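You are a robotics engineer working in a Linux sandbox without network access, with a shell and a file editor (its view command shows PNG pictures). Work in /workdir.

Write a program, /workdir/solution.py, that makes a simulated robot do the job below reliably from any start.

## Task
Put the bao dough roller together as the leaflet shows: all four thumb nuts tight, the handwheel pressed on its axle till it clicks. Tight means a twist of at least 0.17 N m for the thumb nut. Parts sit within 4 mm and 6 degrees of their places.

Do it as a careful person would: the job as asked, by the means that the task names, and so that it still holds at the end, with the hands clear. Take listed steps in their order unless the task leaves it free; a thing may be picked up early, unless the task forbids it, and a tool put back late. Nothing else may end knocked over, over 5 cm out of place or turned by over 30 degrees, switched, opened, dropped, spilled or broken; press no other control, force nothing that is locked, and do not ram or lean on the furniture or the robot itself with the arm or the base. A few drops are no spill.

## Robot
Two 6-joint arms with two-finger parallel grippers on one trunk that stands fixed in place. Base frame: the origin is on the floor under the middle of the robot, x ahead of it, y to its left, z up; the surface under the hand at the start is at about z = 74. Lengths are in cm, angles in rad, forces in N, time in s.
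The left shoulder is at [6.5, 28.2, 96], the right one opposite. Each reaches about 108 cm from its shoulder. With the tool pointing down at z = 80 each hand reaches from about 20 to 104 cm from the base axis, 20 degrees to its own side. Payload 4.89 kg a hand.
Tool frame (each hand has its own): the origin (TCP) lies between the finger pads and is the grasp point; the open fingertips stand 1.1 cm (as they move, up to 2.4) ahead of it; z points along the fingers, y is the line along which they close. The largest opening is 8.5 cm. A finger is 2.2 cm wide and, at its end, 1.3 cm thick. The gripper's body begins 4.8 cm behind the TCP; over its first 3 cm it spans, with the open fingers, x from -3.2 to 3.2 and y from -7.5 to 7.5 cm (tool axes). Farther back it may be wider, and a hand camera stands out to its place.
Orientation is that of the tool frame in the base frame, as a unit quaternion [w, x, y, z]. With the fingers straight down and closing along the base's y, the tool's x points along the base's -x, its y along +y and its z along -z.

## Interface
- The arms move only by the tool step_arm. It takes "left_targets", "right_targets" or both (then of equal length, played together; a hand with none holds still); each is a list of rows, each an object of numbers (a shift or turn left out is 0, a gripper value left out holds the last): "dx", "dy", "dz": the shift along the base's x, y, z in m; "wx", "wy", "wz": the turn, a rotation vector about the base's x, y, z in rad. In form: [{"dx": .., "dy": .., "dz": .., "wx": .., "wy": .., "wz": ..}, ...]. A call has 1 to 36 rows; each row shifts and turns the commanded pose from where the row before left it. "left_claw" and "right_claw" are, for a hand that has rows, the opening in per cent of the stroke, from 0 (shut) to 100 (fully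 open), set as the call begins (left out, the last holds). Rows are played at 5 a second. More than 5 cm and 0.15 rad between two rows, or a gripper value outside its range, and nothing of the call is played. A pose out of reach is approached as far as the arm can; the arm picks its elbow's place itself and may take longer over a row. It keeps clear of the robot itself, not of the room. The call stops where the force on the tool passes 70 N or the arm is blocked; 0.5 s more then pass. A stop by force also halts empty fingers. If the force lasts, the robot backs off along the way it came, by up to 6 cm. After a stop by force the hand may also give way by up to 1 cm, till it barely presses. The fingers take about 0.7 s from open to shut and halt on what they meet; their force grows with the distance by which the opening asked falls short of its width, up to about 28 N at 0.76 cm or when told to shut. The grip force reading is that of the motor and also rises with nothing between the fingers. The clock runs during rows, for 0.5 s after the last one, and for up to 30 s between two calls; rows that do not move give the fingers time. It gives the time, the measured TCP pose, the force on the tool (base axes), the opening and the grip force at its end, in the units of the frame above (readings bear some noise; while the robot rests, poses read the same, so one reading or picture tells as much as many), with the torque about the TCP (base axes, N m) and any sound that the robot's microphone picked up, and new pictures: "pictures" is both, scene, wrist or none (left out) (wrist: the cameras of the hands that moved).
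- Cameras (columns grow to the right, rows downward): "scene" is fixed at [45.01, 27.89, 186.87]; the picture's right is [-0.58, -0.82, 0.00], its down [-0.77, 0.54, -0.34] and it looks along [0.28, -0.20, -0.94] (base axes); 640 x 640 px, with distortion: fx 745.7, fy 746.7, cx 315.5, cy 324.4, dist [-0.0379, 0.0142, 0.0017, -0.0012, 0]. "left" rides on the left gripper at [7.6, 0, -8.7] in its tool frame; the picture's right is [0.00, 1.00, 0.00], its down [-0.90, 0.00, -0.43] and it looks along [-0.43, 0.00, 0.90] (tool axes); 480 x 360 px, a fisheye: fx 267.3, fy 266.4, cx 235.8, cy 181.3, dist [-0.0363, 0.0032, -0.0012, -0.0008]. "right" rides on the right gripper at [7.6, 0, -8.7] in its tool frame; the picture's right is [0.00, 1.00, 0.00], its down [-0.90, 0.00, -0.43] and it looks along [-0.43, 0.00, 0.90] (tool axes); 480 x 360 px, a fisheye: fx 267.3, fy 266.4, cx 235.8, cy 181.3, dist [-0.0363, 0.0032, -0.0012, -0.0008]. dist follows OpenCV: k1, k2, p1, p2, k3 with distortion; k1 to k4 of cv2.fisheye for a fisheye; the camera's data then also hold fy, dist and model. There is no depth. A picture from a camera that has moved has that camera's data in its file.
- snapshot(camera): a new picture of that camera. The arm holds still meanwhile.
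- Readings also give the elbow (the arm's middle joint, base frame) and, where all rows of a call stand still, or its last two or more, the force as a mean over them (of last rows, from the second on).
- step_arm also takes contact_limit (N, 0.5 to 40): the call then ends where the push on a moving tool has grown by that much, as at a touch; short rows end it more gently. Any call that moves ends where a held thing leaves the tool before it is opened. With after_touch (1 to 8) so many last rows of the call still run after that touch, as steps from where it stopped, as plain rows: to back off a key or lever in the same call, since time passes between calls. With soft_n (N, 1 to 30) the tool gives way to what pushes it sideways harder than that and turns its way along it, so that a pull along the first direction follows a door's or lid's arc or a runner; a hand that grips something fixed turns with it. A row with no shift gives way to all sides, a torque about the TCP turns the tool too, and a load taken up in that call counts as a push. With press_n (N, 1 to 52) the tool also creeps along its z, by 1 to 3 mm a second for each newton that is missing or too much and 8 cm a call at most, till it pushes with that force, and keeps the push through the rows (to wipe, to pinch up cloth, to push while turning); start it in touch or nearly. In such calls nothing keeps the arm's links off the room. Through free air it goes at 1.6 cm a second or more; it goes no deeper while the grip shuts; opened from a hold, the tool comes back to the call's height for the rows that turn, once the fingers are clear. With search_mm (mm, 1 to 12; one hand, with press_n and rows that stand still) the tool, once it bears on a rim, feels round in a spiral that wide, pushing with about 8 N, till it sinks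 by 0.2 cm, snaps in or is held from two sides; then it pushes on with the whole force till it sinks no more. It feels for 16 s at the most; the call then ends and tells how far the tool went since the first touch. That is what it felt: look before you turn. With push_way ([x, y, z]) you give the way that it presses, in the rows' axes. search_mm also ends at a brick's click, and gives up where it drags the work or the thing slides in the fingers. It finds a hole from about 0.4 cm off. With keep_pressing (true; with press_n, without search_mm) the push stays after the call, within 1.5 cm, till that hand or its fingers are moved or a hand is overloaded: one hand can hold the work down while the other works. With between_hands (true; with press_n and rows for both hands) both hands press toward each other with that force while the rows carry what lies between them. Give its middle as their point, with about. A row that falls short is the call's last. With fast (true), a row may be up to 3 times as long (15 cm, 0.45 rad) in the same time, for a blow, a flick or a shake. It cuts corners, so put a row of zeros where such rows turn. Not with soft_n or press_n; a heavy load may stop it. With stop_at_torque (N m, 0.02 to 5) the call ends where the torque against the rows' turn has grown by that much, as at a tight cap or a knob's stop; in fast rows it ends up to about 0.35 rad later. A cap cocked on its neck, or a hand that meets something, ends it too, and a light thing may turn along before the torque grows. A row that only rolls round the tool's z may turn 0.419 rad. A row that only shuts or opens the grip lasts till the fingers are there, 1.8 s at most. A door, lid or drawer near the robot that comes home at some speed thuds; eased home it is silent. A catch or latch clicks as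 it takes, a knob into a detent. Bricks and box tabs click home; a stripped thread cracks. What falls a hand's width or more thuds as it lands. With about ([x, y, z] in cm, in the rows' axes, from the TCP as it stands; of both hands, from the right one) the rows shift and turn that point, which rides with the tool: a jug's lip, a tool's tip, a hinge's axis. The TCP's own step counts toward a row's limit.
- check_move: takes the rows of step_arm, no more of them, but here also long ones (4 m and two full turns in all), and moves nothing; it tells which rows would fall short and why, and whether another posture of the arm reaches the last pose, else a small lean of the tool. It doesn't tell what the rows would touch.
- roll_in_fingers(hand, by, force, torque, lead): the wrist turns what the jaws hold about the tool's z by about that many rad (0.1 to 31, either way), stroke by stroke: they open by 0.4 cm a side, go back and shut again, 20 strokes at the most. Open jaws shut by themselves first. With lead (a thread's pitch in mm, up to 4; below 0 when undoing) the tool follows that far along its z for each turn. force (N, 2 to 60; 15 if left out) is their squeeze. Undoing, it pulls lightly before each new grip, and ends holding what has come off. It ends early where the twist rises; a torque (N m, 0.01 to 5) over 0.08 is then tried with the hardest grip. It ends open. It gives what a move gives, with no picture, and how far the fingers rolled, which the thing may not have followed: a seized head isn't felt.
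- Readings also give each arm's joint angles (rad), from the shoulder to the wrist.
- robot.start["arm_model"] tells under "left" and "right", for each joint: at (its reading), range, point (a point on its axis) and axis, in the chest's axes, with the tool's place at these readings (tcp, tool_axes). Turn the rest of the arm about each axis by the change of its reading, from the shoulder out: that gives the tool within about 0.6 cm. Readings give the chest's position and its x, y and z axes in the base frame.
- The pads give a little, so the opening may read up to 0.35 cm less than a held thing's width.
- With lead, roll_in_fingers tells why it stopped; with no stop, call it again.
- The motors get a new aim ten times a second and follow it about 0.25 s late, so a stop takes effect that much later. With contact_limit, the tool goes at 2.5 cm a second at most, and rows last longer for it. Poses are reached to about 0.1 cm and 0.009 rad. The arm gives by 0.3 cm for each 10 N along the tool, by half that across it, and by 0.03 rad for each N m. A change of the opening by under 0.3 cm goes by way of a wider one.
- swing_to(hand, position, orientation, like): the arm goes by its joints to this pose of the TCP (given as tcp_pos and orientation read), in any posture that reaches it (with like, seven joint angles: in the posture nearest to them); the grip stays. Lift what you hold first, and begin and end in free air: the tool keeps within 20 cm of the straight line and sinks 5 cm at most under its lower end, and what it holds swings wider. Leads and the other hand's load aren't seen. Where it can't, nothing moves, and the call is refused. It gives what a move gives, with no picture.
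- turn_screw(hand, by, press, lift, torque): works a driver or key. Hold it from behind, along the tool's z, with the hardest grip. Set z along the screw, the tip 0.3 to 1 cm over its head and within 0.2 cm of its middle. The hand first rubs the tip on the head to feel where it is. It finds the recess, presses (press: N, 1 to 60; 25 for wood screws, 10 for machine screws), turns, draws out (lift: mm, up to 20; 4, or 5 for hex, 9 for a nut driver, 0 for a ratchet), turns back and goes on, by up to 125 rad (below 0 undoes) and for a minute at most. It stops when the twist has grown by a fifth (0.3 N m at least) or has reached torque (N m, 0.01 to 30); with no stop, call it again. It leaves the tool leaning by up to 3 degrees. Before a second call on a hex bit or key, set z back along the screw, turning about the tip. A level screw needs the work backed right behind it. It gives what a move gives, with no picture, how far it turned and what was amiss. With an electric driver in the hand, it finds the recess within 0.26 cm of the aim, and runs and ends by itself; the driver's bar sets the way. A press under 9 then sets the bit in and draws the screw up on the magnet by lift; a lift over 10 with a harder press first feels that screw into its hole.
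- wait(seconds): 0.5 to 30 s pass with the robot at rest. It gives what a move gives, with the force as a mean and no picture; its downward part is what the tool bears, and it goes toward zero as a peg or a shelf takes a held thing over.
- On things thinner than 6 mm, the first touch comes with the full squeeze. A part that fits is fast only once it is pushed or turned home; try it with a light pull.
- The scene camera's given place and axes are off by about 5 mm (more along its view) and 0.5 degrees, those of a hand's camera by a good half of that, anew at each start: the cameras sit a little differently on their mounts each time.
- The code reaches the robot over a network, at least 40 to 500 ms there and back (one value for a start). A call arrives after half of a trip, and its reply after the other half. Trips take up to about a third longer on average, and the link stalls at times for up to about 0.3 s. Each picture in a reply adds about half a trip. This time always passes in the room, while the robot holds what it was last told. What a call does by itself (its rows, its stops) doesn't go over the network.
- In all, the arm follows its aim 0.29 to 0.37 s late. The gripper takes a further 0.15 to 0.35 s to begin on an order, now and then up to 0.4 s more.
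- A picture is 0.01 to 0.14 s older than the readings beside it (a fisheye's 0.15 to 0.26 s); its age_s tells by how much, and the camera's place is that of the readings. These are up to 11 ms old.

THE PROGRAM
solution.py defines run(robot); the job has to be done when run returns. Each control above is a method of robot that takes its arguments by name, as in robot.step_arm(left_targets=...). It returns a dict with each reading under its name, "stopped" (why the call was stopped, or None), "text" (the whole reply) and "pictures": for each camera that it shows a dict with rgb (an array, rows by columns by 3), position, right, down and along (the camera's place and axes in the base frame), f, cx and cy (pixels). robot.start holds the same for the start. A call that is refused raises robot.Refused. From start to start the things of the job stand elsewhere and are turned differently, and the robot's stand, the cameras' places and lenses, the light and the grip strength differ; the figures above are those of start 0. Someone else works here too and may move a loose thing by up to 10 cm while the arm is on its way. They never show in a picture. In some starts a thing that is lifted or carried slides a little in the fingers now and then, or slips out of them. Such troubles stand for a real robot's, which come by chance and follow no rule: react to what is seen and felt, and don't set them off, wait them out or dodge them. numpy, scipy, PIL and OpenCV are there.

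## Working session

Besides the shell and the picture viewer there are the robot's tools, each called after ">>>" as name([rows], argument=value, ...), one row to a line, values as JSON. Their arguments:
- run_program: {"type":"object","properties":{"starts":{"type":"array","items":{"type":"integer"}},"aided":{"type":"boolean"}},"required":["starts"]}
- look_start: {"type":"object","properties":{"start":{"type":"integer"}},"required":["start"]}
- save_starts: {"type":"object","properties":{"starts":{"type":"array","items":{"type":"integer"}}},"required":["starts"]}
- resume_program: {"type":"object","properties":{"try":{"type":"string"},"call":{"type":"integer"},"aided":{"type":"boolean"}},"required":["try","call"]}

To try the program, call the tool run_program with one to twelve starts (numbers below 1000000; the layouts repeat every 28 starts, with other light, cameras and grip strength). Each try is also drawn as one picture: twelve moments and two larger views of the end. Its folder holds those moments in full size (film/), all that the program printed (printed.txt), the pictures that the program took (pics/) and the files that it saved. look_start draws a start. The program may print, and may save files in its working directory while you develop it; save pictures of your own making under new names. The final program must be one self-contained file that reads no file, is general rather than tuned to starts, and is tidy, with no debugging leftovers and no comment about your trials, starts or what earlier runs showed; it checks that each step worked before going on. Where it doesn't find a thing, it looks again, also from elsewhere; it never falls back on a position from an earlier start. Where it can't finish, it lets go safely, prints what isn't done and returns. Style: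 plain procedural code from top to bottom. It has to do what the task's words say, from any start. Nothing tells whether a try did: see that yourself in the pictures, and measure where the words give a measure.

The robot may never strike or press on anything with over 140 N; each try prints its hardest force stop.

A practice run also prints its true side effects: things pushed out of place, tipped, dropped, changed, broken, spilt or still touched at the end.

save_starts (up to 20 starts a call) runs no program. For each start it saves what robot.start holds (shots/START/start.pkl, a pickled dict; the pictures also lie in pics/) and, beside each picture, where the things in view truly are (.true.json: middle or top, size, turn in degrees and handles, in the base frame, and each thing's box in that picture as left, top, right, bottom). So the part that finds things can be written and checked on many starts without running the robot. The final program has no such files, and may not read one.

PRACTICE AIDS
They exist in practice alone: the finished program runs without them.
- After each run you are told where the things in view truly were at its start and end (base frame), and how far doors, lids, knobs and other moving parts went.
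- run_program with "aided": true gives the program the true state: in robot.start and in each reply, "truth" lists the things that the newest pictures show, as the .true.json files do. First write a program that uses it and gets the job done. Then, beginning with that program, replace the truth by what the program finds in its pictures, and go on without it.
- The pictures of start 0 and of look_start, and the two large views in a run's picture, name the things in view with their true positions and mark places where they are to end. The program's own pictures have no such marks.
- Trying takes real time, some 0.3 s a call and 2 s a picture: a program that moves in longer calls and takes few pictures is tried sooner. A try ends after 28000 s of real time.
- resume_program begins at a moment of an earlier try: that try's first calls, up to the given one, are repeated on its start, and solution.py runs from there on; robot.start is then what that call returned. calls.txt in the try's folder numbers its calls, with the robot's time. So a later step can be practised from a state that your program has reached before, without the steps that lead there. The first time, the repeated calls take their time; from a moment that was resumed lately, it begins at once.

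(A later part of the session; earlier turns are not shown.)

```bash
cd /workdir; cat src/a_geom.py src/b_parts.py src/d_motion.py
```

```text
"""Put the bao dough roller together as its leaflet shows.

The hand cameras find the base and the parts by fitting the edges of their shapes to the pictures. Each part is then
taken, by way of a free spot on the table if need be, and felt into its seat. Whatever fails is followed by a new look
round, and a part that has moved or fallen is found, stood up and taken again.
"""
from functools import cache
from itertools import islice, product

import cv2
import numpy as np
from scipy.ndimage import maximum_filter1d
from scipy.spatial.transform import Rotation

X, Y, Z = np.eye(3)


# ---------------------------------------------------------------- poses (4 x 4, cm)

def shift(*p):
    T = np.eye(4)
    T[:3, 3] = np.ravel(p)
    return T


def turn(vector):
    T = np.eye(4)
    T[:3, :3] = cv2.Rodrigues(np.array(vector, float))[0]
    return T


def inv(T):
    return np.linalg.inv(T)


def carry(T, points):
    return np.asarray(points, float) @ T[:3, :3].T + T[:3, 3]


def rotvec(T):
    return Rotation.from_matrix(T[:3, :3]).as_rotvec()


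def nudge(step):
    """The pose of a small shift (step[:3]) and turn (step[3:])."""
    return shift(step[:3]) @ turn(step[3:])


def length(v):
    return np.linalg.norm(v, axis=-1)


def unit(v):
    return v / (length(v)[..., None] + 1e-12)


def tilt_of(cosine):
    return np.arccos(np.clip(cosine, -1, 1))


# ---------------------------------------------------------------- shapes

# An edge sample is a point, a direction and a kind: plain, a crease that may be faint, or rounded off.
CREASE, ROUNDED = np.eye(7)[6], 2 * np.eye(7)[6]


def box(centre, size):
    return np.array(centre, float), np.array(size, float) / 2, None


def rod(centre, axis, diameter, long):
    half = np.full(3, diameter / 2)
    half[axis] = long / 2
    return np.array(centre, float), half, axis


def line(a, b, spacing=0.25):
    a, b = np.array(a, float), np.array(b, float)
    n = max(1, int(length(b - a) / spacing + 0.37))
    points = a + np.outer((np.arange(n) + 0.5) / n, b - a)
    return np.hstack([points, np.tile(unit(b - a), (n, 1)), np.zeros((n, 1))])


def ring(centre, axis, diameter, n=24):
    angle = np.arange(n)[:, None] * 2 * np.pi / n
    a, b = np.delete(np.eye(3), axis, 0)
    points = centre + diameter / 2 * (np.cos(angle) * a + np.sin(angle) * b)
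    return np.hstack([points, np.cos(angle) * b - np.sin(angle) * a, np.zeros((n, 1))])


def rims(solid, spacing=0.25):
    """The sharp edges of a box or a rod."""
    centre, half, axis = solid
    edges = []
    if axis is None:
        for k in range(3):
            a, b, c = np.roll(np.diag(half), k, 0)
            edges += [line(centre + s * b + t * c - a, centre + s * b + t * c + a, spacing)
                      for s in (-1, 1) for t in (-1, 1)]
    else:
        along, diameter = half[axis] * np.eye(3)[axis], 2 * half[axis - 1]
        edges = [ring(centre + s * along, axis, diameter, int(10 * diameter + 6.37)) for s in (-1, 1)]
    return np.vstack(edges) + CREASE


def rectangle(centre, size):
    corners = [centre + np.array([s * size[0], t * size[1], 0]) / 2 for s, t in ((-1, -1), (1, -1), (1, 1), (-1, 1))]
    return np.vstack([line(corners[k - 1], corners[k]) for k in range(4)])


def outline(shape, eye):
    """All edge samples of a shape, with the flanks of its rods as seen from the eye."""
    edges = [shape["edges"]]
    for centre, half, axis in shape["solids"]:
        if axis is not None:
            along, radius = np.eye(3)[axis], half[axis - 1]
            toward = (eye - centre) * (1 - along)
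            if length(toward) > 1.5 * radius:
                sine = radius / length(toward)
                for side in (-1, 1):
                    flank = centre + radius * (sine * unit(toward)
                                               + side * np.sqrt(1 - sine ** 2) * np.cross(along, unit(toward)))
                    edges.append(line(flank - half * along, flank + half * along))
    return np.vstack(edges)


def hidden(solids, points, eye, grow=-0.03):
    """Which of the points the solids hide from the eye."""
    ray = eye - points + 1e-9
    out = np.zeros(len(points), bool)
    for centre, half, axis in solids:
        q, half = points - centre, half + grow
        t1, t2 = (-half - q) / ray, (half - q) / ray
        enter, leave = np.minimum(t1, t2).max(1), np.maximum(t1, t2).min(1)
        if axis is not None:
            flat_q, flat_ray = np.delete(q, axis, 1), np.delete(ray, axis, 1)
            a, b = (flat_ray ** 2).sum(1), (flat_q * flat_ray).sum(1)
            root = np.sqrt(np.maximum(b * b - a * ((flat_q ** 2).sum(1) - half[axis - 1] ** 2), 0))
            enter, leave = np.maximum(enter, (-b - root) / a), np.minimum(leave, (-b + root) / a)
        out |= (leave > np.maximum(enter, 0)) & (enter < 1)
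    return out


def distance(solids, points):
    """Each point's distance from the nearest of the solids; 0 inside."""
    columns = points.reshape(-1, 3).T.copy()
    nearest = np.full(columns.shape[1], np.inf)
    for centre, half, axis in solids:
        q = np.abs(columns - centre[:, None])
        if axis is not None:
            q[axis - 1], q[axis - 2] = np.hypot(q[axis - 1], q[axis - 2]), 0
        nearest = np.minimum(nearest, (np.maximum(q - half[:, None], 0) ** 2).sum(0))
    return np.sqrt(nearest).reshape(points.shape[:-1])


# ---------------------------------------------------------------- the gripper

# The hand camera's pose in the tool's frame by its drawing; find_base corrects it.
MOUNT = nudge(np.array([7.63, 0, -8.68, -0.3487, -0.3487, 1.5415]))


def tip_length(gap):
    """How far the fingertips stand ahead of the TCP at this opening."""
    return np.interp(gap, [0, 1.2, 2.45, 3.83, 5.52, 6.83, 8.52], [2.38, 2.43, 2.40, 2.28, 2.02, 1.67, 1.08])


def fingers(gap):
    tip = tip_length(gap)
    return [solid for side in (-1, 1) for solid in (box((0, side * (gap / 2 + 0.375), tip - 0.3), (2.2, 0.75, 0.6)),
                                                    box((0, side * (gap / 2 + 0.65), tip - 2.45), (2.2, 1.3, 3.7)),
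                                                    box((0, side * (gap / 2 + 1.5), tip - 5.0), (3, 3, 2)))]


def blinds(gap):
    """What of the gripper stands in its own camera's view."""
    return fingers(gap) + [box((0, 0, -7.1), (4.4, 8, 4.6))] + [box((0, y, -6.3), (2.8, 1.6, 5.8)) for y in (-6.7, 6.7)]


@cache
def hand_shape(gap):
    """The fingers with their links, the gripper's body, the camera with its bracket, and the wrist."""
    end = np.interp(gap, [1, 3.4, 7.3], [0.4, 1.0, 2.7])
    solids = fingers(gap) + [box((0, side * (gap / 2 + 2.95), -end - 3), (1.8, 1.6, 6)) for side in (-1, 1)]
    solids += [box((0, 0, -6.4), (6.4, 10, 3.2)), box((8.05, 0, -9.95), (3.5, 3.6, 3.3)),
               box((0.5, 0, -10.3), (12, 3.6, 4)), box((0, 0, -17), (7.6, 7.6, 18))]
    return solids, np.vstack([rims(solid, 0.5)[:, :3] for solid in solids])


# ---------------------------------------------------------------- the things
# Each is drawn as it sits in the finished roller, with its origin under its middle:
# x runs from the feed shelf to the dough tray, y to the left, z up.

TABLE = 74.0
BENCH = np.array([(-20, -52, 0), (38, 48, 0)])    # corners of the free table top, from the base that is screwed to it
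STUDS = [(u, v) for v in (7, -7) for u in (-2.4, 2.4)]
STUD_TOP = 11.6


def shape_of(colour, solids, marks=(), plain=None):
    """solids make up the body; the edges are those of the first plain of them and the marks."""
    return {"colour": colour, "solids": solids, "edges": np.vstack([*map(rims, solids[:plain]), *marks]),
            "frame": np.vstack([rims(solid)[:, :3] for solid in solids])}


def base_shape():
    plate = box((0.3, 0, 0.5), (22.6, 17.6, 0.5))
    posts = [box((-7.1, v, 2.65), (4.1, 1.05, 3.8)) for v in (-5, 5)]
    pins = [rod((-7.1, v, 5.25), 2, 0.55, 1.3) for v in (-5, 5)]
    studs = [rod((u, v, 6.1), 2, 0.77, 10.7) for u, v in STUDS]
    rails = [((7.48, s * 5.93, 1.5), (3.8, 0.34)) for s in (-1, 1)]
    rails += [((7.48 + s * 3.69, 0, 1.5), (0.34, 7)) for s in (-1, 1)]
    tabs = [((8, s * 9.9, 0.37), (2.3, 2.05)) for s in (-1, 1)]
    low = [box((c[0], c[1], c[2] / 2), (*size, c[2])) for c, size in rails + tabs]
    marks = [rectangle(*r) for r in rails + tabs] + [ring((u, v, STUD_TOP), 2, 0.6, 12) for u, v in STUDS]
    return shape_of("red", [plate] + posts + pins + studs + low, marks, plain=3)


def block_shape(colour, height, grooves):
    """grooves: the heights of the faces that have a half-round bearing."""
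    marks = [ring((u, 0, z), 2, 0.95) for u in (-2.4, 2.4) for z in (0, height)]
    for z in grooves:
        marks += [line((u, -0.8, z), (u, 0.8, z), 0.2) for u in (-0.5, 0.5)]
        for v in (-0.8, 0.8):
            arc = ring((0, v, z), 1, 1.0)
            marks.append(arc[(arc[:, 2] > 0.1) & (arc[:, 2] < height - 0.1)])
    shape = shape_of(colour, [box((0, 0, height / 2), (6.6, 1.6, height))], marks)
    edges = shape["edges"]
    cut = (np.abs(edges[:, 0]) < 0.5) & (edges[:, 6] > 0) & np.isin(edges[:, 2].round(2), grooves)
    return {**shape, "edges": edges[~cut]}


def tray_shape():
    """Its corners are round, so only the straight parts of its edges are drawn."""
    solids, marks = [box((0, 0, 0.17), (6.2, 10.6, 0.24))], []
    for s in (-1, 1):
        solids += [box((s * 3.18, 0, 1.27), (0.22, 10.5, 1.8)), box((0, s * 5.38, 1.27), (6.2, 0.22, 1.8))]
        for inset, z, kind in ((0, 0.37, ROUNDED), (0, 2.19, ROUNDED), (0.23, 2.19, CREASE), (0.48, 0.42, CREASE)):
            marks += [line((s * (3.3 - inset), -4.9, z), (s * (3.3 - inset), 4.9, z)) + kind,
                      line((-2.7, s * (5.5 - inset), z), (2.7, s * (5.5 - inset), z)) + kind]
    return shape_of("blue", solids, marks, plain=0)


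def roller_solids(right_end, x=0.0, z=1.8):
    return [rod((x, 0, z), 1, 3.6, 11.8), rod((x, (8.2 - right_end) / 2, z), 1, 0.98, 8.2 + right_end)]


REST = box((0, 0, 0.25), (11.6, 13.8, 0.5))
SHAPES = {
    "base": base_shape(),
    "leaflet": shape_of("pale", [box((14.85, 0, -0.1), (29.7, 42, 0.2))]),
    "full rest": shape_of("wood", [REST] + roller_solids(8.2, -3.3, 2.3) + roller_solids(8.2, 3.3, 2.3)),
    "rest": shape_of("wood", [REST] + [box((0, v, 0.9), (11, 1.0, 0.9)) for v in (-4.8, 4.8)], plain=1),
    "dough tray": tray_shape(),
    "feed shelf": shape_of("grey", [box((0, 0, 0.2), (7.2, 12, 0.4))]
                           + [box((0, v, 1), (7.2, 0.3, 2)) for v in (-5.85, 5.85)],
                           [ring((0, v, z), 2, 0.75) for v in (-5, 5) for z in (0, 0.4)]),
    "brass block": block_shape("gold", 2.6, [2.6]),
    "white block": block_shape("pale", 4.0, [0, 4.0]),
    "black block": block_shape("dark", 2.4, [0]),
    "wooden roller": shape_of("wood", roller_solids(8.2)),
    "steel roller": shape_of("grey", roller_solids(10.6)),
    "finger guard": shape_of("pale", [box((0, 0, 0.2), (6.6, 16, 0.4)), box((0, 0, 1.15), (1.3, 4.9, 1.5))],
                             [ring((u, v, z), 2, 0.96) for u, v in STUDS for z in (0, 0.4)]),
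    "thumb nut": shape_of("gold", [rod((0, 0, 0.84), 2, 2.12, 1.04), rod((0, 0, 0.16), 2, 1.9, 0.32)],
                          [ring(1.36 * Z, 2, 2.12) + CREASE, ring(1.42 * Z, 2, 0.8),
                           ring(0 * Z, 2, 1.92) + CREASE, ring(0 * Z, 2, 0.92)], plain=0),
    "handwheel": shape_of("red", [rod((0, 0, 0.85), 2, 5.6, 1.6), rod((1.75, 0, 2.9), 2, 1.36, 2.5)]),
}


def thing_at(name, pose):
    return {**SHAPES[name], "name": name, "pose": pose, "fitted": False, "disturbed": False}


def corners(name, pose):
    return carry(pose, SHAPES[name]["frame"])


def middle(name, pose):
    points = corners(name, pose)
    return (points.min(0) + points.max(0)) / 2


def grounded(name, pose):
    """The pose shifted so that the thing has its middle over the origin and its lowest point at height 0."""
    return shift(*-middle(name, pose)[:2], -corners(name, pose)[:, 2].min()) @ pose


def upright_lies(name):
    """A part stands on the table; a roller may also lie on its rest."""
    return [np.eye(4)] + [shift(0, 0, 0.5)] * ("roller" in name)


@cache
def fallen_lies(name):
    """The ways in which a part may lie or lean after a fall, without those that look alike."""
    most = 45 if "roller" in name else 90 if name == "white block" else 180
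    lies = []
    for tilt in np.radians(np.arange(0, most + 1, 15)):
        n = 2 * int(4 * np.sin(tilt) + 0.9) or 0.5
        headings = {"thumb nut": [0], "wooden roller": [0], "steel roller": [0, np.pi],
                    "handwheel": np.arange(2 * n) * np.pi / n}.get(name, np.arange(n) * np.pi / n)
        lies += [grounded(name, turn(tilt * np.array([np.cos(a), np.sin(a), 0]))) for a in headings]
    return lies


# ---------------------------------------------------------------- moving

SIDE = {"left": 1, "right": -1}
DOWN = turn(np.pi * Y)
state = {}


class Trouble(Exception):
    """A step did not work."""


def order(control, **arguments):
    try:
        state["reading"] = getattr(state["robot"], control)(**arguments)
    except state["robot"].Refused as refusal:
        raise Trouble(f"{control} was refused: {refusal}")
    dev.n += 1  #dev
    state["clicked"] |= any(sound in str(state["reading"].get("heard")) for sound in ("snap", "click"))
    return state["reading"]


def tool(hand, reading=None):
    reading = reading or state["reading"]
    w, *xyz = reading[hand + "_orientation"]
    return shift(reading[hand + "_tcp_pos"]) @ turn(Rotation.from_quat([*xyz, w]).as_rotvec())


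def finger_gap(hand):
    return state["reading"][hand + "_finger_gap"]


def hand_pose(position, yaw=0.0, lean=(0, 0, 0)):
    """Fingers down, turned about the vertical by yaw and then by the level rotation vector lean."""
    return shift(position) @ turn(lean) @ turn(yaw * Z) @ DOWN


def yaw_and_lean(pose):
    lean = unit(np.array([pose[1, 2], -pose[0, 2], 0])) * tilt_of(-pose[2, 2])
    upright = turn(-lean) @ pose
    return np.arctan2(-upright[0, 1], upright[1, 1]), lean


def spare_reach(hand, pose):
    """How far the arm is from fully stretched at this pose; below 0 where it cannot take the pose."""
    wrist = pose[:3, 3] - 24.2 * pose[:3, 2] - [6, 42 * SIDE[hand], 96]
    out = np.hypot(*wrist[:2])
    if not 28 < out < 93:
        return -1.0
    heading = np.arctan2(wrist[1], wrist[0]) + SIDE[hand] * np.arcsin(13.4 / out)
    across = np.array([-np.sin(heading), np.cos(heading), 0])
    yaw = yaw_and_lean(pose)[0]
    if abs(yaw - heading) > 2.75 or abs(yaw) > 3.0 or abs(across @ pose[:3, 2]) > 0.93:
        return -1.0
    forearm_end = wrist + 13.4 * SIDE[hand] * across - 10 * unit(np.cross(pose[:3, 2], across))
    return 81.7 - length(forearm_end) if 96 + forearm_end[2] > TABLE + 11 else -1.0


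def way(a, b, step):
    """Poses from a to b, a row apart, that turn the wrist the way its range allows."""
    start, end = (np.hstack([pose[:3, 3], *yaw_and_lean(pose)]) for pose in (a, b))
    change = end - start
    n = int(max(length(change[:3]) / step, (abs(change[3]) + length(change[4:])) / 0.14)) + 1
    return [hand_pose(q[:3], q[3], q[4:]) for q in np.linspace(start, end, n + 1)[1:]]


def move(hand, *poses, step=4.0, gap=None, rest=0, gain=0.5, **options):
    """Lead the hand through the poses, then keep it still for rest rows. Gives why it stopped early, or None.

    The share gain of what the arm misses its aim by is made up for in the next move.
    """
    path = [state["aim"][hand]]
    for pose in poses:
        path += way(path[-1], pose, step)
    path += path[-1:] * rest
    if gap is not None:
        options[hand + "_claw"] = float(np.clip(100 * gap / 8.5, 0, 100))
    pictures = options.pop("pictures", "none")
    while len(path) > 1:
        rows = [dict(zip(("dx", "dy", "dz", "wx", "wy", "wz"),
                         np.r_[(b[:3, 3] - a[:3, 3]) / 100, rotvec(b @ inv(a))].round(6).tolist()))
                for a, b in zip(path[:36], path[1:])]
        path = path[len(rows):]
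        reading = order("step_arm", **{hand + "_targets": rows}, **options,
                        pictures=pictures if len(path) == 1 else "none")
        miss = inv(path[0]) @ tool(hand)
        if reading["stopped"] or length(miss[:3, 3]) > 1.0:
            dev.log("    STOP", miss[:3, 3], reading[hand + "_force"], reading[hand + "_moment"], finger_gap(hand), " | ".join(l for l in reading["text"].splitlines() if not l.startswith(("chest", "left", "right", "truth", "t:")))[:200])  #dev
            state["aim"][hand] = tool(hand)
            return reading["stopped"] or "out of reach"
        state["aim"][hand] = path[0] @ nudge(gain * np.r_[miss[:3, 3], rotvec(miss)])
    return None
```

```bash
cd /workdir; cat src/e_plan.py; cat tmp/lib.py; ls runs | tail -20
```

```text
# ---------------------------------------------------------------- choosing how to hold and carry

QUARTER = np.pi / 2
HIGH = TABLE + STUD_TOP + 7.0
LOW = TABLE + 2.5
DESCENT = (0, 1.5, 3, 4.5, 6)
SET_DOWN_MISSES = [(0.4, 0.25, 0), (0.4, -0.25, 0), (-0.25, 0, 0), (0, 0, 0)]
TILTED = [DOWN @ turn(side * X) @ turn(tilt * Y) for side in (0, -0.6, 0.6)
          for tilt in np.radians(sorted(np.arange(-67.5, 68, 7.5), key=abs))]

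# Where the fingers may close on each part: the point between them, the closing line's turn from the part's y,
# the width, the height that the fingertips keep, and how much worse this hold is than the best.
ROLLER_HOLDS = [((0, v, 1.8), QUARTER, 3.6, floor, cost)
                for v, floor, cost in ((0, 0.8, 0), (0, 1.25, 1), (-2.2, 0.8, 2), (2.2, 0.8, 2))]
HOLDS = {
    "dough tray": [((0, 0, 1.7), QUARTER, 6.6, 1.0, 0)] + [((0, v, 1.5), 0, 0.3, 0.8, 2) for v in (-5.4, 5.4)],
    "feed shelf": [((u, v, 1.3), 0, 0.3, 0.52, 0) for u in (-1.7, 1.7) for v in (-5.85, 5.85)]
    + [((0, v, 1.0), QUARTER, 7.2, 0.15, 2) for v in (-5.5, 5.5)],
    "brass block": [((0, 0, 2.0), 0, 1.6, 1.3, 0), ((0, 0, 1.8), QUARTER, 6.6, 0.6, 2)],
    "white block": [((0, 0, 3.0), 0, 1.6, 2.3, 0), ((0, 0, 2.8), QUARTER, 6.6, 1.6, 2)],
    "black block": [((0, 0, 1.9), 0, 1.6, 1.3, 0), ((0, 0, 1.6), QUARTER, 6.6, 0.5, 2)],
    "wooden roller": ROLLER_HOLDS + [((0, v, 1.8), QUARTER, 1.0, 0.8, 3) for v in (-7.4, 7.4)],
    "steel roller": ROLLER_HOLDS,
    "finger guard": [((0, 0, 1.3), QUARTER, 1.4, 0.6, 0), ((0, 0, 1.3), 0, 5.0, 0.6, 1)],
    "thumb nut": [((0, 0, 0.8), yaw, 2.2, 0.2, 0) for yaw in np.arange(6) * np.pi / 6],
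    "handwheel": [((0, 0, 1.1), yaw, 5.6, 0.15, 0) for yaw in np.arange(6) * np.pi / 6],
}

# More holds for fallen parts: the point, the turn that takes the part's y to the closing line, and the width.
ALONG_X, ALONG_Y, ALONG_Z = QUARTER * Z, 0 * Z, QUARTER * X
ROUGH_HOLDS = {
    "dough tray": [((0, v, 1.2), ALONG_X, 6.6) for v in (-4, 4)] + [((u, 0, 1.1), ALONG_Z, 2.2) for u in (-2.8, 2.8)],
    "feed shelf": [((0, v, 0.5), ALONG_X, 7.2) for v in (-5.2, 0, 5.2)]
    + [((u, 0, 0.2), ALONG_Z, 0.4) for u in (-3, 3)],
    "finger guard": [((0, v, 0.2), ALONG_X, 6.6) for v in (-6, 0, 6)]
    + [((u, v, 0.2), ALONG_Z, 0.4) for u, v in ((-2.8, 0), (2.8, 0), (0, -7.5), (0, 7.5))],
    **{name: [((0, 0, tall / 2), ALONG_X, 6.6)] + [((u, 0, tall / 2), *across) for u in (-1.6, 1.6)
                                                   for across in ((ALONG_Y, 1.6), (ALONG_Z, tall))]
       for name, tall in (("brass block", 2.6), ("white block", 4.0), ("black block", 2.4))},
}


def lifted(pose, by):
    return shift(0, 0, by) @ pose


def aloft(pose):
    """The pose raised till the hand passes over everything."""
    return lifted(pose, max(0, HIGH + 12 * max(0, 0.7 + pose[2, 2]) - pose[2, 3]))


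def others(thing):
    return [t for t in state["things"] if t is not thing]


def within_reach(hand, pose):
    return spare_reach(hand, pose) > 1.2 and spare_reach(hand, aloft(pose)) > 1.2


def has_room(pose, gap, things, need, heights=(0,)):
    """Whether the hand, at these heights over the pose, keeps that far from the things, and clear of the table."""
    solids, own = hand_shape(gap)
    if (carry(pose, own)[:, 2] - TABLE < np.where(own[:, 2] < -3, need, 0.1)).any():
        return False
    for thing in sorted(things, key=lambda t: length(t["pose"][:3, 3] - pose[:3, 3])):
        if gap_to([thing], pose[None, :3, 3])[0] < 16:
            for height in heights:
                at = inv(thing["pose"]) @ lifted(pose, height)
                if (distance(thing["solids"], carry(at, own)).min() < need
                        or distance(solids, carry(inv(at), thing["edges"][:, :3])).min() < need):
                    return False
    return True


@cache
def grips(name):
    """All ways to hold a part: the tool's pose in the part's frame, the width and a cost."""
    found = []
    for point, yaw, width, floor, cost in HOLDS[name]:
        for tilt in np.radians([0, -8, 8, -15, 15, -22, 22, -30, 30, -38, 38]):
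            depth = (point[2] - floor - 1.1 * abs(np.sin(tilt))) / np.cos(tilt)
            for flip in (0, np.pi):
                pose = hand_pose(point, yaw + flip) @ turn(tilt * Y) @ shift(0, 0, depth - tip_length(width))
                found.append({"pose": pose, "width": width, "tilt": abs(tilt), "cost": cost + 4 * abs(tilt)})
    return found


@cache
def rough_grips(name):
    """Ways to hold a fallen part from any side, as in grips."""
    holds = [(point, yaw * Z, width) for point, yaw, width, _, _ in HOLDS[name]] + ROUGH_HOLDS.get(name, [])
    depths = [(1.2, 0), (0.7, 0.5), (0.35, 1)] + [(-0.1, 2.5)] * (name in ROUGH_HOLDS)
    tilts = [turn(tilt * Y) @ turn(flip * Z) for tilt in np.radians(np.arange(0, 360, 7.5)) for flip in (0, np.pi)]
    return [{"pose": shift(point) @ turn(across) @ tilt @ shift(0, 0, depth - tip_length(width)),
             "width": width, "cost": cost}
            for (point, across, width), tilt, (depth, cost) in product(holds, tilts, depths)]


def awkward(hand, pose):
    """A cost for a wrist turned far round, for reaching across and for a stretched arm."""
    return (0.1 * yaw_and_lean(pose)[0] ** 2 - 0.01 * SIDE[hand] * pose[1, 3]
            + 0.1 * max(0, 4 - spare_reach(hand, aloft(pose))))


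def opening(pose, width, things):
    """The widest of some openings that leaves the fingers room to come down to this pose, or None."""
    for spare, need in ((1.8, 0.5), (1.2, 0.4), (0.7, 0.3)):
        gap = min(width + spare, 8.5)
        if has_room(pose, gap, things, need, DESCENT):
            return gap
    return None


def release_height(thing, seat, grip, most):
    """How far over its seat the thing must be let go so that the hand keeps clear, or None if over most."""
    for height in np.arange(0, most + 0.01, 0.2):
        if has_room(lifted(seat @ grip["pose"], height), min(grip["width"] + 0.5, 8.5), others(thing), 0.12):
            return height
    return None


def endings(thing, step):
    """The hands and grips that can put the thing into its seat, each with its handiest seat."""
    found = []
    for hand in SIDE:
        for grip in filter(step["suits"], grips(thing["name"])):
            seats = [seat for seat in step["seats"] if within_reach(hand, seat @ grip["pose"])]
            for seat in sorted(seats, key=lambda seat: awkward(hand, seat @ grip["pose"])):
                drop = release_height(thing, seat, grip, step["drop"])
                if drop is not None:
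                    found.append({**step, "hand": hand, "grip": grip, "seat": seat, "drop": drop,
                                  "cost": grip["cost"] + awkward(hand, seat @ grip["pose"])})
                    break
    return found


def failures(pose):
    """How often the hand has failed to take something at about this pose."""
    return sum(length((pose - tried)[:3, 3]) < 2 and length(rotvec(inv(tried) @ pose)) < 0.5
               for tried in state["failed"])


def takes(pose, plans, things):
    """Those of the plans that can take up a part at this pose, the best first, with the fingers' opening."""
    plans = [{**plan, "cost": plan["cost"] + 2 * failures(pose @ plan["grip"]["pose"])}
             for plan in plans if within_reach(plan["hand"], pose @ plan["grip"]["pose"])]
    for plan in sorted(plans, key=lambda plan: plan["cost"] + awkward(plan["hand"], pose @ plan["grip"]["pose"])):
        gap = opening(pose @ plan["grip"]["pose"], plan["grip"]["width"], things)
        if gap is not None:
            yield {**plan, "gap": gap}


def any_grip(thing, hands=SIDE):
    return [{"hand": hand, "grip": grip, "cost": grip["cost"]} for hand in hands for grip in grips(thing["name"])]


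def bench():
    return carry(state["base"], BENCH)[:, :2]


def inland(points):
    """How far the points are from the nearest edge of the free table top."""
    low, high = bench()
    return np.minimum(points[:, :2] - low, high - points[:, :2]).min(1)


def free_places(things):
    places = carry(state["base"], [(u, v, 0) for u in range(-13, 18, 2) for v in range(-42, 41, 2)])
    return places[gap_to(things, places + 0.5 * Z) > 3]


def plan_halfway(thing, finishes, coming):
    """A plan that takes the thing to a free spot from which one of the finishes can take it on, or None.

    coming: things that will be in the way by then.
    """
    base, rest = state["base"], others(thing) + coming
    starts = [plan for hand in SIDE for plan in islice(takes(thing["pose"], any_grip(thing, [hand]), others(thing)), 6)]
    starts.sort(key=lambda plan: plan["cost"])
    places = sorted(free_places(rest), key=lambda p: length(p - base[:3, 3]) + 0.3 * length(p - thing["pose"][:3, 3]))
    spots = [shift(place) @ turn(k * np.pi / 4 * Z) for place in places for k in range(8)]

    @cache
    def serves(k, clear):
        return (gap_to(rest, carry(spots[k], thing["edges"][::3, :3])).min() > clear
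                and all(any(takes(shift(miss) @ spots[k], finishes, rest)) for miss in SET_DOWN_MISSES))

    for clear, plan in product((2.5, 1.2), starts):
        for k, spot in enumerate(spots):
            pose = spot @ plan["grip"]["pose"]
            if (within_reach(plan["hand"], pose) and serves(k, clear)
                    and has_room(pose, plan["gap"], rest, 0.3 * clear, DESCENT)):
                return {**plan, "seat": spot}
    return None


def most_upright(name, grip):
    """The best lie in which this grip can put a part down with the hand clear of the table: its cost and itself."""
    def cost(lie):
        lands_upright = (np.abs(lie[2, :2]) * size[2] < 0.65 * size[:2] * lie[2, 2]).all()
        return 2.5 * tilt_of(lie[2, 2]) + 4 * (not lands_upright)

    size = np.ptp(SHAPES[name]["frame"], axis=0)
    lies = [tilted @ inv(grip["pose"]) for tilted in TILTED]
    for lie in sorted(lies, key=cost):
        lie = grounded(name, lie)
        if has_room(lifted(lie @ grip["pose"], TABLE - 0.05), grip["width"], [], 0.7):
            return cost(lie), lie
    return np.inf, None


def plan_righting(thing):
    """A plan that takes a fallen part to a free spot and turns it upright, or as far that way as it goes, or None.

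    While another part is missing, that one may lie underneath, so the spot must be a new one.
    """
    def wrist_is_clear(pose):
        wrist = carry(pose, [(0, 0, -17), (0, 0, -24.2)])
        return gap_to(rest, wrist).min() > 7 and (wrist[0, 1] > bench()[0, 1] + 6 or wrist[0, 2] > TABLE + 15)

    rest, plans = others(thing), []
    for grip in rough_grips(thing["name"]):
        pose = thing["pose"] @ grip["pose"]
        if pose[2, 2] < -0.6 and has_room(pose, grip["width"] + 0.3, [thing], 0.05) and wrist_is_clear(pose):
            cost, lie = most_upright(thing["name"], grip)
            cost += grip["cost"] + tilt_of(-pose[2, 2])
            plans += [{"hand": hand, "grip": grip, "lie": lie, "cost": cost} for hand in SIDE if lie is not None]
    avoid = rest + [thing] * bool(missing())
    places = free_places(avoid)
    room = np.minimum(gap_to(avoid, places + 0.5 * Z), inland(places))
    places = places[np.argsort(0.05 * length(places - thing["pose"][:3, 3]) - np.minimum(room, 11))[:80]]
    for plan in takes(thing["pose"], plans, state["things"]):
        for place, k in product(places, range(8)):
            spot = shift(place) @ turn(k * np.pi / 4 * Z) @ plan["lie"]
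            pose = spot @ plan["grip"]["pose"]
            if (within_reach(plan["hand"], pose) and wrist_is_clear(pose)
                    and gap_to(avoid, corners(thing["name"], spot)).min() > 1.5
                    and has_room(pose, plan["gap"], rest, 0.5, DESCENT)):
                return {**plan, "seat": spot}
    return None


def steps(base):
    """The leaflet's steps, each with the part and its seats.

    entry: the height over the seat at which the part first meets something; drop: how far it may be left to slide home;
    play: the step by which to feel round where it catches; snug: how high it may seem to stand when it is home;
    suits: which grips can put it in.
    """
    def sure(grip):
        return grip["cost"] - 4 * grip["tilt"] < 1.5

    def upright(grip):
        return grip["cost"] == 0

    def slanting(grip):
        return grip["tilt"] > 0.5 and abs(grip["pose"][1, 1]) > 0.99 and grip["pose"][0, 2] > 0

    def step(name, place, entry, yaws=(0, np.pi), aside=0.0, drop=0.0, play=0.05, snug=0.3, suits=sure):
        return {"name": name, "seats": [base @ place @ turn(yaw * Z) for yaw in yaws], "entry": entry,
                "aside": aside, "drop": drop, "play": play, "snug": snug, "suits": suits}

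    def blocks(name, z, drop):
        return [step(name, shift(0, v, z), STUD_TOP - z, drop=drop, snug=0.45, suits=upright) for v in (7, -7)]

    return [step("dough tray", shift(7.48, 0, 0.8), 0.7, play=0.13, snug=0.22, suits=None),
            step("feed shelf", shift(-7.1, 0, 4.6), 1.3, aside=-1.5, play=0.07),
            *blocks("brass block", 0.8, 3.2),
            step("wooden roller", shift(0, 0, 1.6), 1.8, play=0.1, snug=0.35),
            *blocks("white block", 3.4, 0.6),
            step("steel roller", shift(0, 0, 5.6), 1.8, yaws=[0], play=0.1, snug=0.35),
            *blocks("black block", 7.4, 1.2),
            step("finger guard", shift(0, 0, 9.8), STUD_TOP - 9.8, snug=0.13),
            *[step("thumb nut", shift(u, v, 10.2), STUD_TOP - 10.2, yaws=np.arange(12) * np.pi / 6, suits=upright)
              for u, v in STUDS],
            step("handwheel", shift(0, -9.3, 7.4) @ turn(QUARTER * X) @ turn(-QUARTER * Z), 1.3, yaws=[0], play=0.1,
                 suits=slanting)]
import re
for f in ('src/a_geom.py','tmp/devlib.py','src/b_parts.py','src/c_vision.py','src/c2_find.py','src/d_motion.py','src/e_plan.py','src/f_look.py','src/g_act.py'): exec(compile(open('/workdir/'+f).read(),f,'exec'))
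dev.log=lambda *a,level=1: print(*a) if level<=dev.level else None
draw,sheet=dev.draw,dev.sheet
import glob,json
MOUNT=nudge(np.array([7.63,0,-8.68,-0.3487,-0.3487,1.5415]))
def loadpic(path):
    c=json.load(open(path+'.json')); c['rgb']=cv2.imread(path+'.png')[:,:,::-1].copy(); return c
def truth_pose(q):
    n=q['name']; yaw=np.radians(q['yaw']); c=np.array(q['centre'])
    if 'block' in n or n in('dough tray','feed shelf','finger guard'): yaw+=np.pi/2
    P=shift(c[0],c[1],74.5 if 'roller' in n else 74)@turn(yaw*Z)
    if n=='steel roller': P=P@shift(0,1.2,0)
    return P
def loadv(f):
    light,name,pose,text,oth=pickle.load(open(f,'rb'))
    v=dict(light); v['image']=cv2.GaussianBlur(v['rgb'].astype(np.float32),(0,0),0.6); v['unexplained']=np.ones((360,480),np.uint8)
    return v,name,pose,text,[{**SHAPES[n],'name':n,'pose':p} for n,p in oth]
034_start102
034_start103
034_start107
034_start110
034_start84
034_start85
034_start89
034_start99
035_start114
035_start118
035_start120
035_start121
035_start122
035_start123
035_start124
035_start125
035_start128
035_start129
035_start132
035_start134
```

```bash
cd /workdir; cat tmp/devlib.py; cat tmp/build.py; cat tmp/ed.py; grep -h "sight handwheel" runs/03[145]_*/log.txt | head -70
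```

```text
import pickle, time, types, sys
np.set_printoptions(precision=3, suppress=True, linewidth=200)
dev = types.SimpleNamespace(level=1, n=0, t0=time.time(), lines=[])
def _log(*a, level=1):
    if level > dev.level: return
    t = state.get("reading", {}).get("t", 0) if "state" in globals() else 0
    with open("log.txt", "a") as f:
        print(f"[{t:7.1f} c{dev.n}]", *a, file=f)
dev.log = _log
def _draw(view, bodies, s=3, others=(), crop=True, size=None, gamma=0.8):
    im = cv2.resize((255 * (view['rgb'] / 255.) ** gamma).astype(np.uint8), None, fx=s, fy=s, interpolation=cv2.INTER_CUBIC)
    allp = []
    for shape, pose in bodies:
        e = visible_edges(view, shape, pose, others)
        if not len(e): continue
        px = (project(view, carry(pose, e[:, :3])) + 0.5) * s - 0.5; allp.append(px)
        for p in px: cv2.circle(im, (int(p[0] * 8), int(p[1] * 8)), 8, (0, 255, 0), -1, cv2.LINE_AA, 3)
    if crop and allp:
        a = np.vstack(allp); c = (a.min(0) + a.max(0)) / 2; r = (a.max(0) - a.min(0)).max() / 2 + 20 * s
        im = cv2.getRectSubPix(im, (int(2 * r), int(2 * r)), (float(c[0]), float(c[1])))
    if size: im = cv2.resize(im, (size, size) if crop else (size, size * 3 // 4), interpolation=cv2.INTER_AREA)
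    return im
dev.draw = _draw
def _sheet(ims, path, cols=4):
    h = max(i.shape[0] for i in ims); w = max(i.shape[1] for i in ims)
    M = np.zeros((h * ((len(ims) + cols - 1) // cols), w * cols, 3), np.uint8)
    for k, i in enumerate(ims): M[(k // cols) * h:(k // cols) * h + i.shape[0], (k % cols) * w:(k % cols) * w + i.shape[1]] = i
    cv2.imwrite(path, M[:, :, ::-1])
dev.sheet = _sheet
dev.keep = True
dev.tiles = []
dev.last = None
def _truth_pose(q):
    n = q['name']; yaw = np.radians(q['yaw']); c = np.array(q['centre'])
    return c
def _err(t):
    T = state["reading"].get("truth") or []
    T = [q for q in T if q["name"] == t["name"]]
    if not T: return ""
    h = {"dough tray": 1.1, "feed shelf": 1.0, "brass block": 1.3, "white block": 2, "black block": 1.2, "wooden roller": 1.8,
         "steel roller": 1.8, "finger guard": 1.0, "thumb nut": 0.7, "handwheel": 2.1}[t["name"]]
    c = carry(t["pose"], [0, -1.2 * (t["name"] == "steel roller"), h])
    q = min(T, key=lambda q: length(c - q["centre"]))
    return f"err {(c - q['centre']).round(2)} tilt {q['tilt']}"
dev.err = _err
def _overlay(view, shape, pose, text):
    light = {k: v for k, v in view.items() if k not in ("image", "clear", "unexplained")}
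    if dev.keep: pickle.dump((light, shape["name"], pose, text, [(t["name"], t["pose"]) for t in others(shape)]), open(f"v{dev.n:04d}_{len(dev.tiles):03d}.pkl", "wb"))
    im = _draw(view, [(shape, pose)], s=3, size=320)
    cv2.putText(im, f"c{dev.n} {text}", (3, 14), 0, 0.5, (255, 0, 255), 1, cv2.LINE_AA)
    cv2.imwrite(f"o{dev.n:04d}_{len(dev.tiles):03d}.jpg", im[:, :, ::-1]); dev.tiles.append(0)
dev.overlay = _overlay
def _plan(kind, p):
    if p is None: return dev.log("  plan", kind, None)
    dev.log("  plan", kind, p["hand"], "tilt", round(np.degrees(p["grip"].get("tilt", 0))), "width", p["grip"]["width"], "gap", round(p["gap"], 1), "drop", round(p.get("drop", 0), 1), "seat", p["seat"][:3, 3], "up", p["seat"][2, :3], "cost", round(p["cost"], 2))
dev.plan = _plan
def _text(*a):
    r = state["reading"]
    skip = ("chest", "truth", "t:", "left_joint", "right_joint", "left_elbow", "right_elbow", "left_orient", "right_orient")
    dev.log("    TEXT", *a, " | ".join(l for l in r["text"].splitlines() if not l.startswith(skip))[:900])
dev.text = _text

dev.select = lambda steps: steps[:dev.last]
dev.carry = lambda load, path: dev.log("    carry", len(path), "heights", np.array([corners(load["thing"]["name"], p @ load["held"])[:, 2].min() - TABLE for p in path[::3]]).round(0))
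def _keep_hunt(name, last, guesses, spot, reach, views):
    light = [{k: v for k, v in view.items() if k not in ("image", "clear", "unexplained")} for view in views]
    for l, v in zip(light, views): l["clear"] = v["clear"].astype(np.uint8)
    pickle.dump((name, last, guesses, spot, reach, light, [(t["name"], t["pose"], t["fitted"]) for t in state["things"]], state["reading"].get("truth")), open(f"h{dev.n:04d}.pkl", "wb"))
dev.keep_hunt = _keep_hunt
import sys,glob,re
# usage: build.py [final] [last=N] [resume=path] [extra=file]
opt=dict(a.split('=') if '=' in a else (a,1) for a in sys.argv[1:])
files=['a_geom','b_parts','c_vision','c2_find','d_motion','e_plan','f_look','g_act']
src=[open(f'/workdir/src/{f}.py').read() for f in files]
if 'final' in opt:
    text=''.join(l for l in ''.join(src).splitlines(True) if not l.rstrip().endswith('#dev'))
else:
    text=src[0]+'\n'+open('/workdir/tmp/devlib.py').read()+f"\ndev.last={opt.get('last')}\n"+''.join(src[1:])
    if 'extra' in opt: text+='\n'+open(opt['extra']).read()
open('/workdir/solution.py','w').write(text)
compile(text,'solution.py','exec')
print(len(text.splitlines()),'lines')
def sub(p,a,b,n=1):
    p='/workdir/src/'+p+'.py' if '/' not in p else p
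    s=open(p).read(); assert a in s,(p,a); open(p,'w').write(s.replace(a,b,n))
[ 1630.0 c417]     sight handwheel [100.418 -41.495  74.   ] off 0.102 support 0.52 err [ 0.02  0.   -0.  ] tilt 0
[ 1633.7 c418]     sight handwheel [100.424 -41.492  74.   ] off 0.006 support 0.41 err [ 0.02  0.01 -0.  ] tilt 0
[ 1654.1 c428]     sight handwheel [ 84.533 -26.041  74.   ] off 0.074 support 0.55 err [0.03 0.06 0.  ] tilt 0
[ 1661.5 c430]     sight handwheel [ 84.559 -26.051  74.   ] off 0.028 support 0.52 err [0.06 0.05 0.  ] tilt 0
[ 1665.3 c431]     sight handwheel [ 84.564 -26.04   74.   ] off 0.012 support 0.4 err [0.06 0.06 0.  ] tilt 0
[ 2792.5 c472]     sight handwheel [79.383 -6.293 74.   ] off 0.073 support 0.57 err [-0.02  0.11  0.  ] tilt 0
[ 2796.4 c473]     sight handwheel [79.386 -6.287 74.   ] off 0.006 support 0.45 err [-0.01  0.11  0.  ] tilt 0
[ 2024.9 c409]     sight handwheel [ 96.474 -29.826  74.   ] off 0.081 support 0.67 err [-0.03 -0.03  0.  ] tilt 0
[ 2028.8 c410]     sight handwheel [ 96.466 -29.817  74.   ] off 0.012 support 0.41 err [-0.03 -0.02 -0.  ] tilt 0
[ 1853.6 c453]     sight handwheel [ 92.653 -35.09   74.   ] off 0.029 support 0.64 err [-0.05  0.01  0.  ] tilt 0
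[ 1857.4 c454]     sight handwheel [ 92.655 -35.083  74.   ] off 0.007 support 0.47 err [-0.05  0.02  0.  ] tilt 0
[ 1696.5 c397]     sight handwheel [ 86.891 -30.923  74.   ] off 0.057 support 0.52 err [-0.01 -0.02  0.  ] tilt 0
[ 1700.6 c398]     sight handwheel [ 86.882 -30.906  74.   ] off 0.019 support 0.34 err [-0.02 -0.01  0.  ] tilt 0
[ 1546.9 c398]     sight handwheel [ 94.645 -14.269  74.   ] off 0.093 support 0.57 err [-0.06  0.03  0.  ] tilt 0
[ 1550.5 c399]     sight handwheel [ 94.663 -14.269  74.   ] off 0.018 support 0.4 err [-0.04  0.03  0.  ] tilt 0
[ 1570.4 c409]     sight handwheel [ 84.584 -13.991  74.   ] off 0.092 support 0.6 err [-0.02  0.01 -0.  ] tilt 0
[ 1577.0 c411]     sight handwheel [ 84.595 -13.945  74.   ] off 0.047 support 0.52 err [-0.    0.06 -0.  ] tilt 0
[ 1580.6 c412]     sight handwheel [ 84.601 -13.94   74.   ] off 0.008 support 0.46 err [ 0.    0.06 -0.  ] tilt 0
[ 1759.7 c407]     sight handwheel [102.791 -36.524  74.   ] off 0.054 support 0.55 err [-0.01 -0.02 -0.  ] tilt 0
[ 1763.7 c408]     sight handwheel [102.805 -36.518  74.   ] off 0.016 support 0.4 err [ 0.01 -0.02 -0.  ] tilt 0
[ 1906.2 c433]     sight handwheel [ 95.428 -29.295  74.   ] off 0.014 support 0.65 err [0.03 0.01 0.  ] tilt 0
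[ 1910.2 c434]     sight handwheel [ 95.426 -29.312  74.   ] off 0.017 support 0.4 err [ 0.03 -0.01  0.  ] tilt 0
[ 1634.0 c411]     sight handwheel [95.815 -6.356 74.   ] off 0.045 support 0.75 err [ 0.12  0.04 -0.  ] tilt 0
[ 1637.6 c412]     sight handwheel [95.808 -6.358 74.   ] off 0.008 support 0.51 err [ 0.11  0.04 -0.  ] tilt 0
[ 1656.8 c422]     sight handwheel [79.592 -4.004 74.   ] off 0.09 support 0.75 err [-0.01 -0.   -0.  ] tilt 0
[ 1662.3 c424]     sight handwheel [79.597 -4.026 74.   ] off 0.023 support 0.7 err [-0.   -0.03 -0.  ] tilt 0
[ 1665.9 c425]     sight handwheel [79.599 -4.026 74.   ] off 0.002 support 0.5 err [-0.   -0.03 -0.  ] tilt 0
[ 3032.7 c713]     sight handwheel [92.153 -7.435 74.   ] off 0.125 support 0.66 err [ 0.05 -0.03  0.  ] tilt 0
[ 3036.3 c714]     sight handwheel [92.145 -7.428 74.   ] off 0.011 support 0.49 err [ 0.04 -0.03  0.  ] tilt 0
[ 2256.7 c546]     sight handwheel [102.229 -17.604  74.   ] off 0.058 support 0.65 err [ 0.03 -0.   -0.  ] tilt 0
[ 2260.4 c547]     sight handwheel [102.235 -17.605  74.   ] off 0.006 support 0.45 err [ 0.03 -0.   -0.  ] tilt 0
[ 2279.1 c557]     sight handwheel [90.553 -8.994 74.   ] off 0.071 support 0.67 err [-0.05  0.01 -0.  ] tilt 0
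[ 2285.9 c559]     sight handwheel [90.566 -9.015 74.   ] off 0.025 support 0.62 err [-0.03 -0.02 -0.  ] tilt 0
[ 2289.6 c560]     sight handwheel [90.561 -9.014 74.   ] off 0.004 support 0.39 err [-0.04 -0.01 -0.  ] tilt 0
[ 3361.3 c729]     sight handwheel [ 91.845 -50.72   74.   ] off 0.097 support 0.49 err [ 0.04 -0.02 -0.  ] tilt 0
[ 3365.4 c730]     sight handwheel [ 91.84  -50.727  74.   ] off 0.009 support 0.34 err [ 0.04 -0.03 -0.  ] tilt 0
[ 2235.4 c517]     sight handwheel [ 95.006 -49.177  74.   ] off 0.048 support 0.53 err [ 0.01  0.02 -0.  ] tilt 0
[ 2239.4 c518]     sight handwheel [ 95.029 -49.182  74.   ] off 0.024 support 0.47 err [0.03 0.02 0.  ] tilt 0
[ 2262.2 c528]     sight handwheel [ 84.522 -18.985  74.   ] off 0.032 support 0.53 err [ 0.02  0.02 -0.  ] tilt 0
[ 2271.0 c530]     sight handwheel [ 84.506 -18.973  74.   ] off 0.02 support 0.54 err [ 0.01  0.03 -0.  ] tilt 0
[ 2275.0 c531]     sight handwheel [ 84.594 -18.884  74.   ] off 0.125 support 0.42 err [ 0.09  0.12 -0.  ] tilt 0
[ 2434.6 c559]     sight handwheel [ 81.557 -15.473  74.   ] off 0.086 support 0.71 err [ 0.06 -0.07  0.  ] tilt 0
[ 2438.7 c560]     sight handwheel [ 81.563 -15.47   74.   ] off 0.006 support 0.59 err [ 0.06 -0.07  0.  ] tilt 0
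[ 2460.2 c570]     sight handwheel [ 82.527 -21.008  74.   ] off 0.04 support 0.72 err [ 0.03 -0.01 -0.  ] tilt 0
[ 2465.5 c572]     sight handwheel [ 82.485 -21.003  74.   ] off 0.042 support 0.66 err [-0.01 -0.   -0.  ] tilt 0
[ 2469.5 c573]     sight handwheel [ 82.488 -21.001  74.   ] off 0.004 support 0.41 err [-0.01 -0.   -0.  ] tilt 0
[ 2607.8 c598]     sight handwheel [ 96.28  -36.498  74.   ] off 0.079 support 0.62 err [-0.02  0.    0.  ] tilt 0
[ 2611.5 c599]     sight handwheel [ 96.3   -36.514  74.   ] off 0.026 support 0.51 err [-0.   -0.01  0.  ] tilt 0
[ 2633.1 c609]     sight handwheel [ 77.544 -16.099  74.   ] off 0.11 support 0.66 err [ 0.04  0.   -0.  ] tilt 0
[ 2642.5 c611]     sight handwheel [ 77.509 -16.118  74.   ] off 0.039 support 0.62 err [ 0.01 -0.02 -0.  ] tilt 0
[ 2646.4 c612]     sight handwheel [ 77.502 -16.108  74.   ] off 0.013 support 0.38 err [ 0.   -0.01 -0.  ] tilt 0
[ 2984.5 c668]     sight handwheel [ 90.438 -33.419  74.   ] off 0.141 support 0.55 err [-0.06 -0.02  0.  ] tilt 0
[ 2988.2 c669]     sight handwheel [ 90.459 -33.389  74.   ] off 0.037 support 0.45 err [-0.04  0.01  0.  ] tilt 0
[ 3113.3 c696]     sight handwheel [ 75.982 -10.406  76.771] off 0.201 support 0.5 err [-0.21  0.19  0.03] tilt 82
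[ 3117.0 c697]     sight handwheel [ 76.003 -10.417  76.771] off 0.024 support 0.44 err [-0.19  0.18  0.03] tilt 82
[ 3216.1 c715]     sight handwheel [ 87.584 -17.353  77.043] off 0.026 support 0.52 err [-0.04  0.04  0.13] tilt 148
[ 3219.8 c716]     sight handwheel [ 87.583 -17.347  77.043] off 0.006 support 0.36 err [-0.05  0.04  0.13] tilt 148
[ 3323.0 c734]     sight handwheel [ 88.234 -19.74   74.   ] off 0.028 support 0.64 err [ 0.03 -0.04  0.  ] tilt 0
[ 3326.7 c735]     sight handwheel [ 88.235 -19.737  74.   ] off 0.003 support 0.47 err [ 0.03 -0.04 -0.  ] tilt 0
[ 2797.6 c629]     sight handwheel [ 81.416 -36.196  74.   ] off 0.077 support 0.56 err [0.02 0.   0.  ] tilt 0
[ 2801.4 c630]     sight handwheel [ 81.418 -36.195  74.   ] off 0.002 support 0.38 err [0.02 0.01 0.  ] tilt 0
[ 1593.7 c392]     sight handwheel [ 95.255 -11.337  74.   ] off 0.02 support 0.57 err [ 0.06 -0.04 -0.  ] tilt 0
[ 1597.4 c393]     sight handwheel [ 95.269 -11.312  74.   ] off 0.029 support 0.45 err [ 0.07 -0.01 -0.  ] tilt 0
[ 1617.8 c403]     sight handwheel [ 85.629 -13.858  74.   ] off 0.186 support 0.6 err [ 0.03  0.04 -0.  ] tilt 0
[ 1627.1 c405]     sight handwheel [ 85.625 -13.88   74.   ] off 0.023 support 0.53 err [ 0.03  0.02 -0.  ] tilt 0
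[ 1630.8 c406]     sight handwheel [ 85.607 -13.763  74.   ] off 0.119 support 0.37 err [ 0.01  0.14 -0.  ] tilt 0
[ 2411.0 c502]     sight handwheel [ 89.582 -44.276  74.   ] off 0.105 support 0.56 err [-0.02  0.02  0.  ] tilt 0
[ 2414.8 c503]     sight handwheel [ 89.591 -44.282  74.   ] off 0.011 support 0.52 err [-0.01  0.02  0.  ] tilt 0
[ 2557.4 c527]     sight handwheel [ 89.398 -43.825  74.   ] off 0.075 support 0.64 err [-0.    0.08  0.  ] tilt 0
[ 2561.3 c528]     sight handwheel [ 89.397 -43.833  74.   ] off 0.008 support 0.52 err [-0.    0.07  0.  ] tilt 0
```

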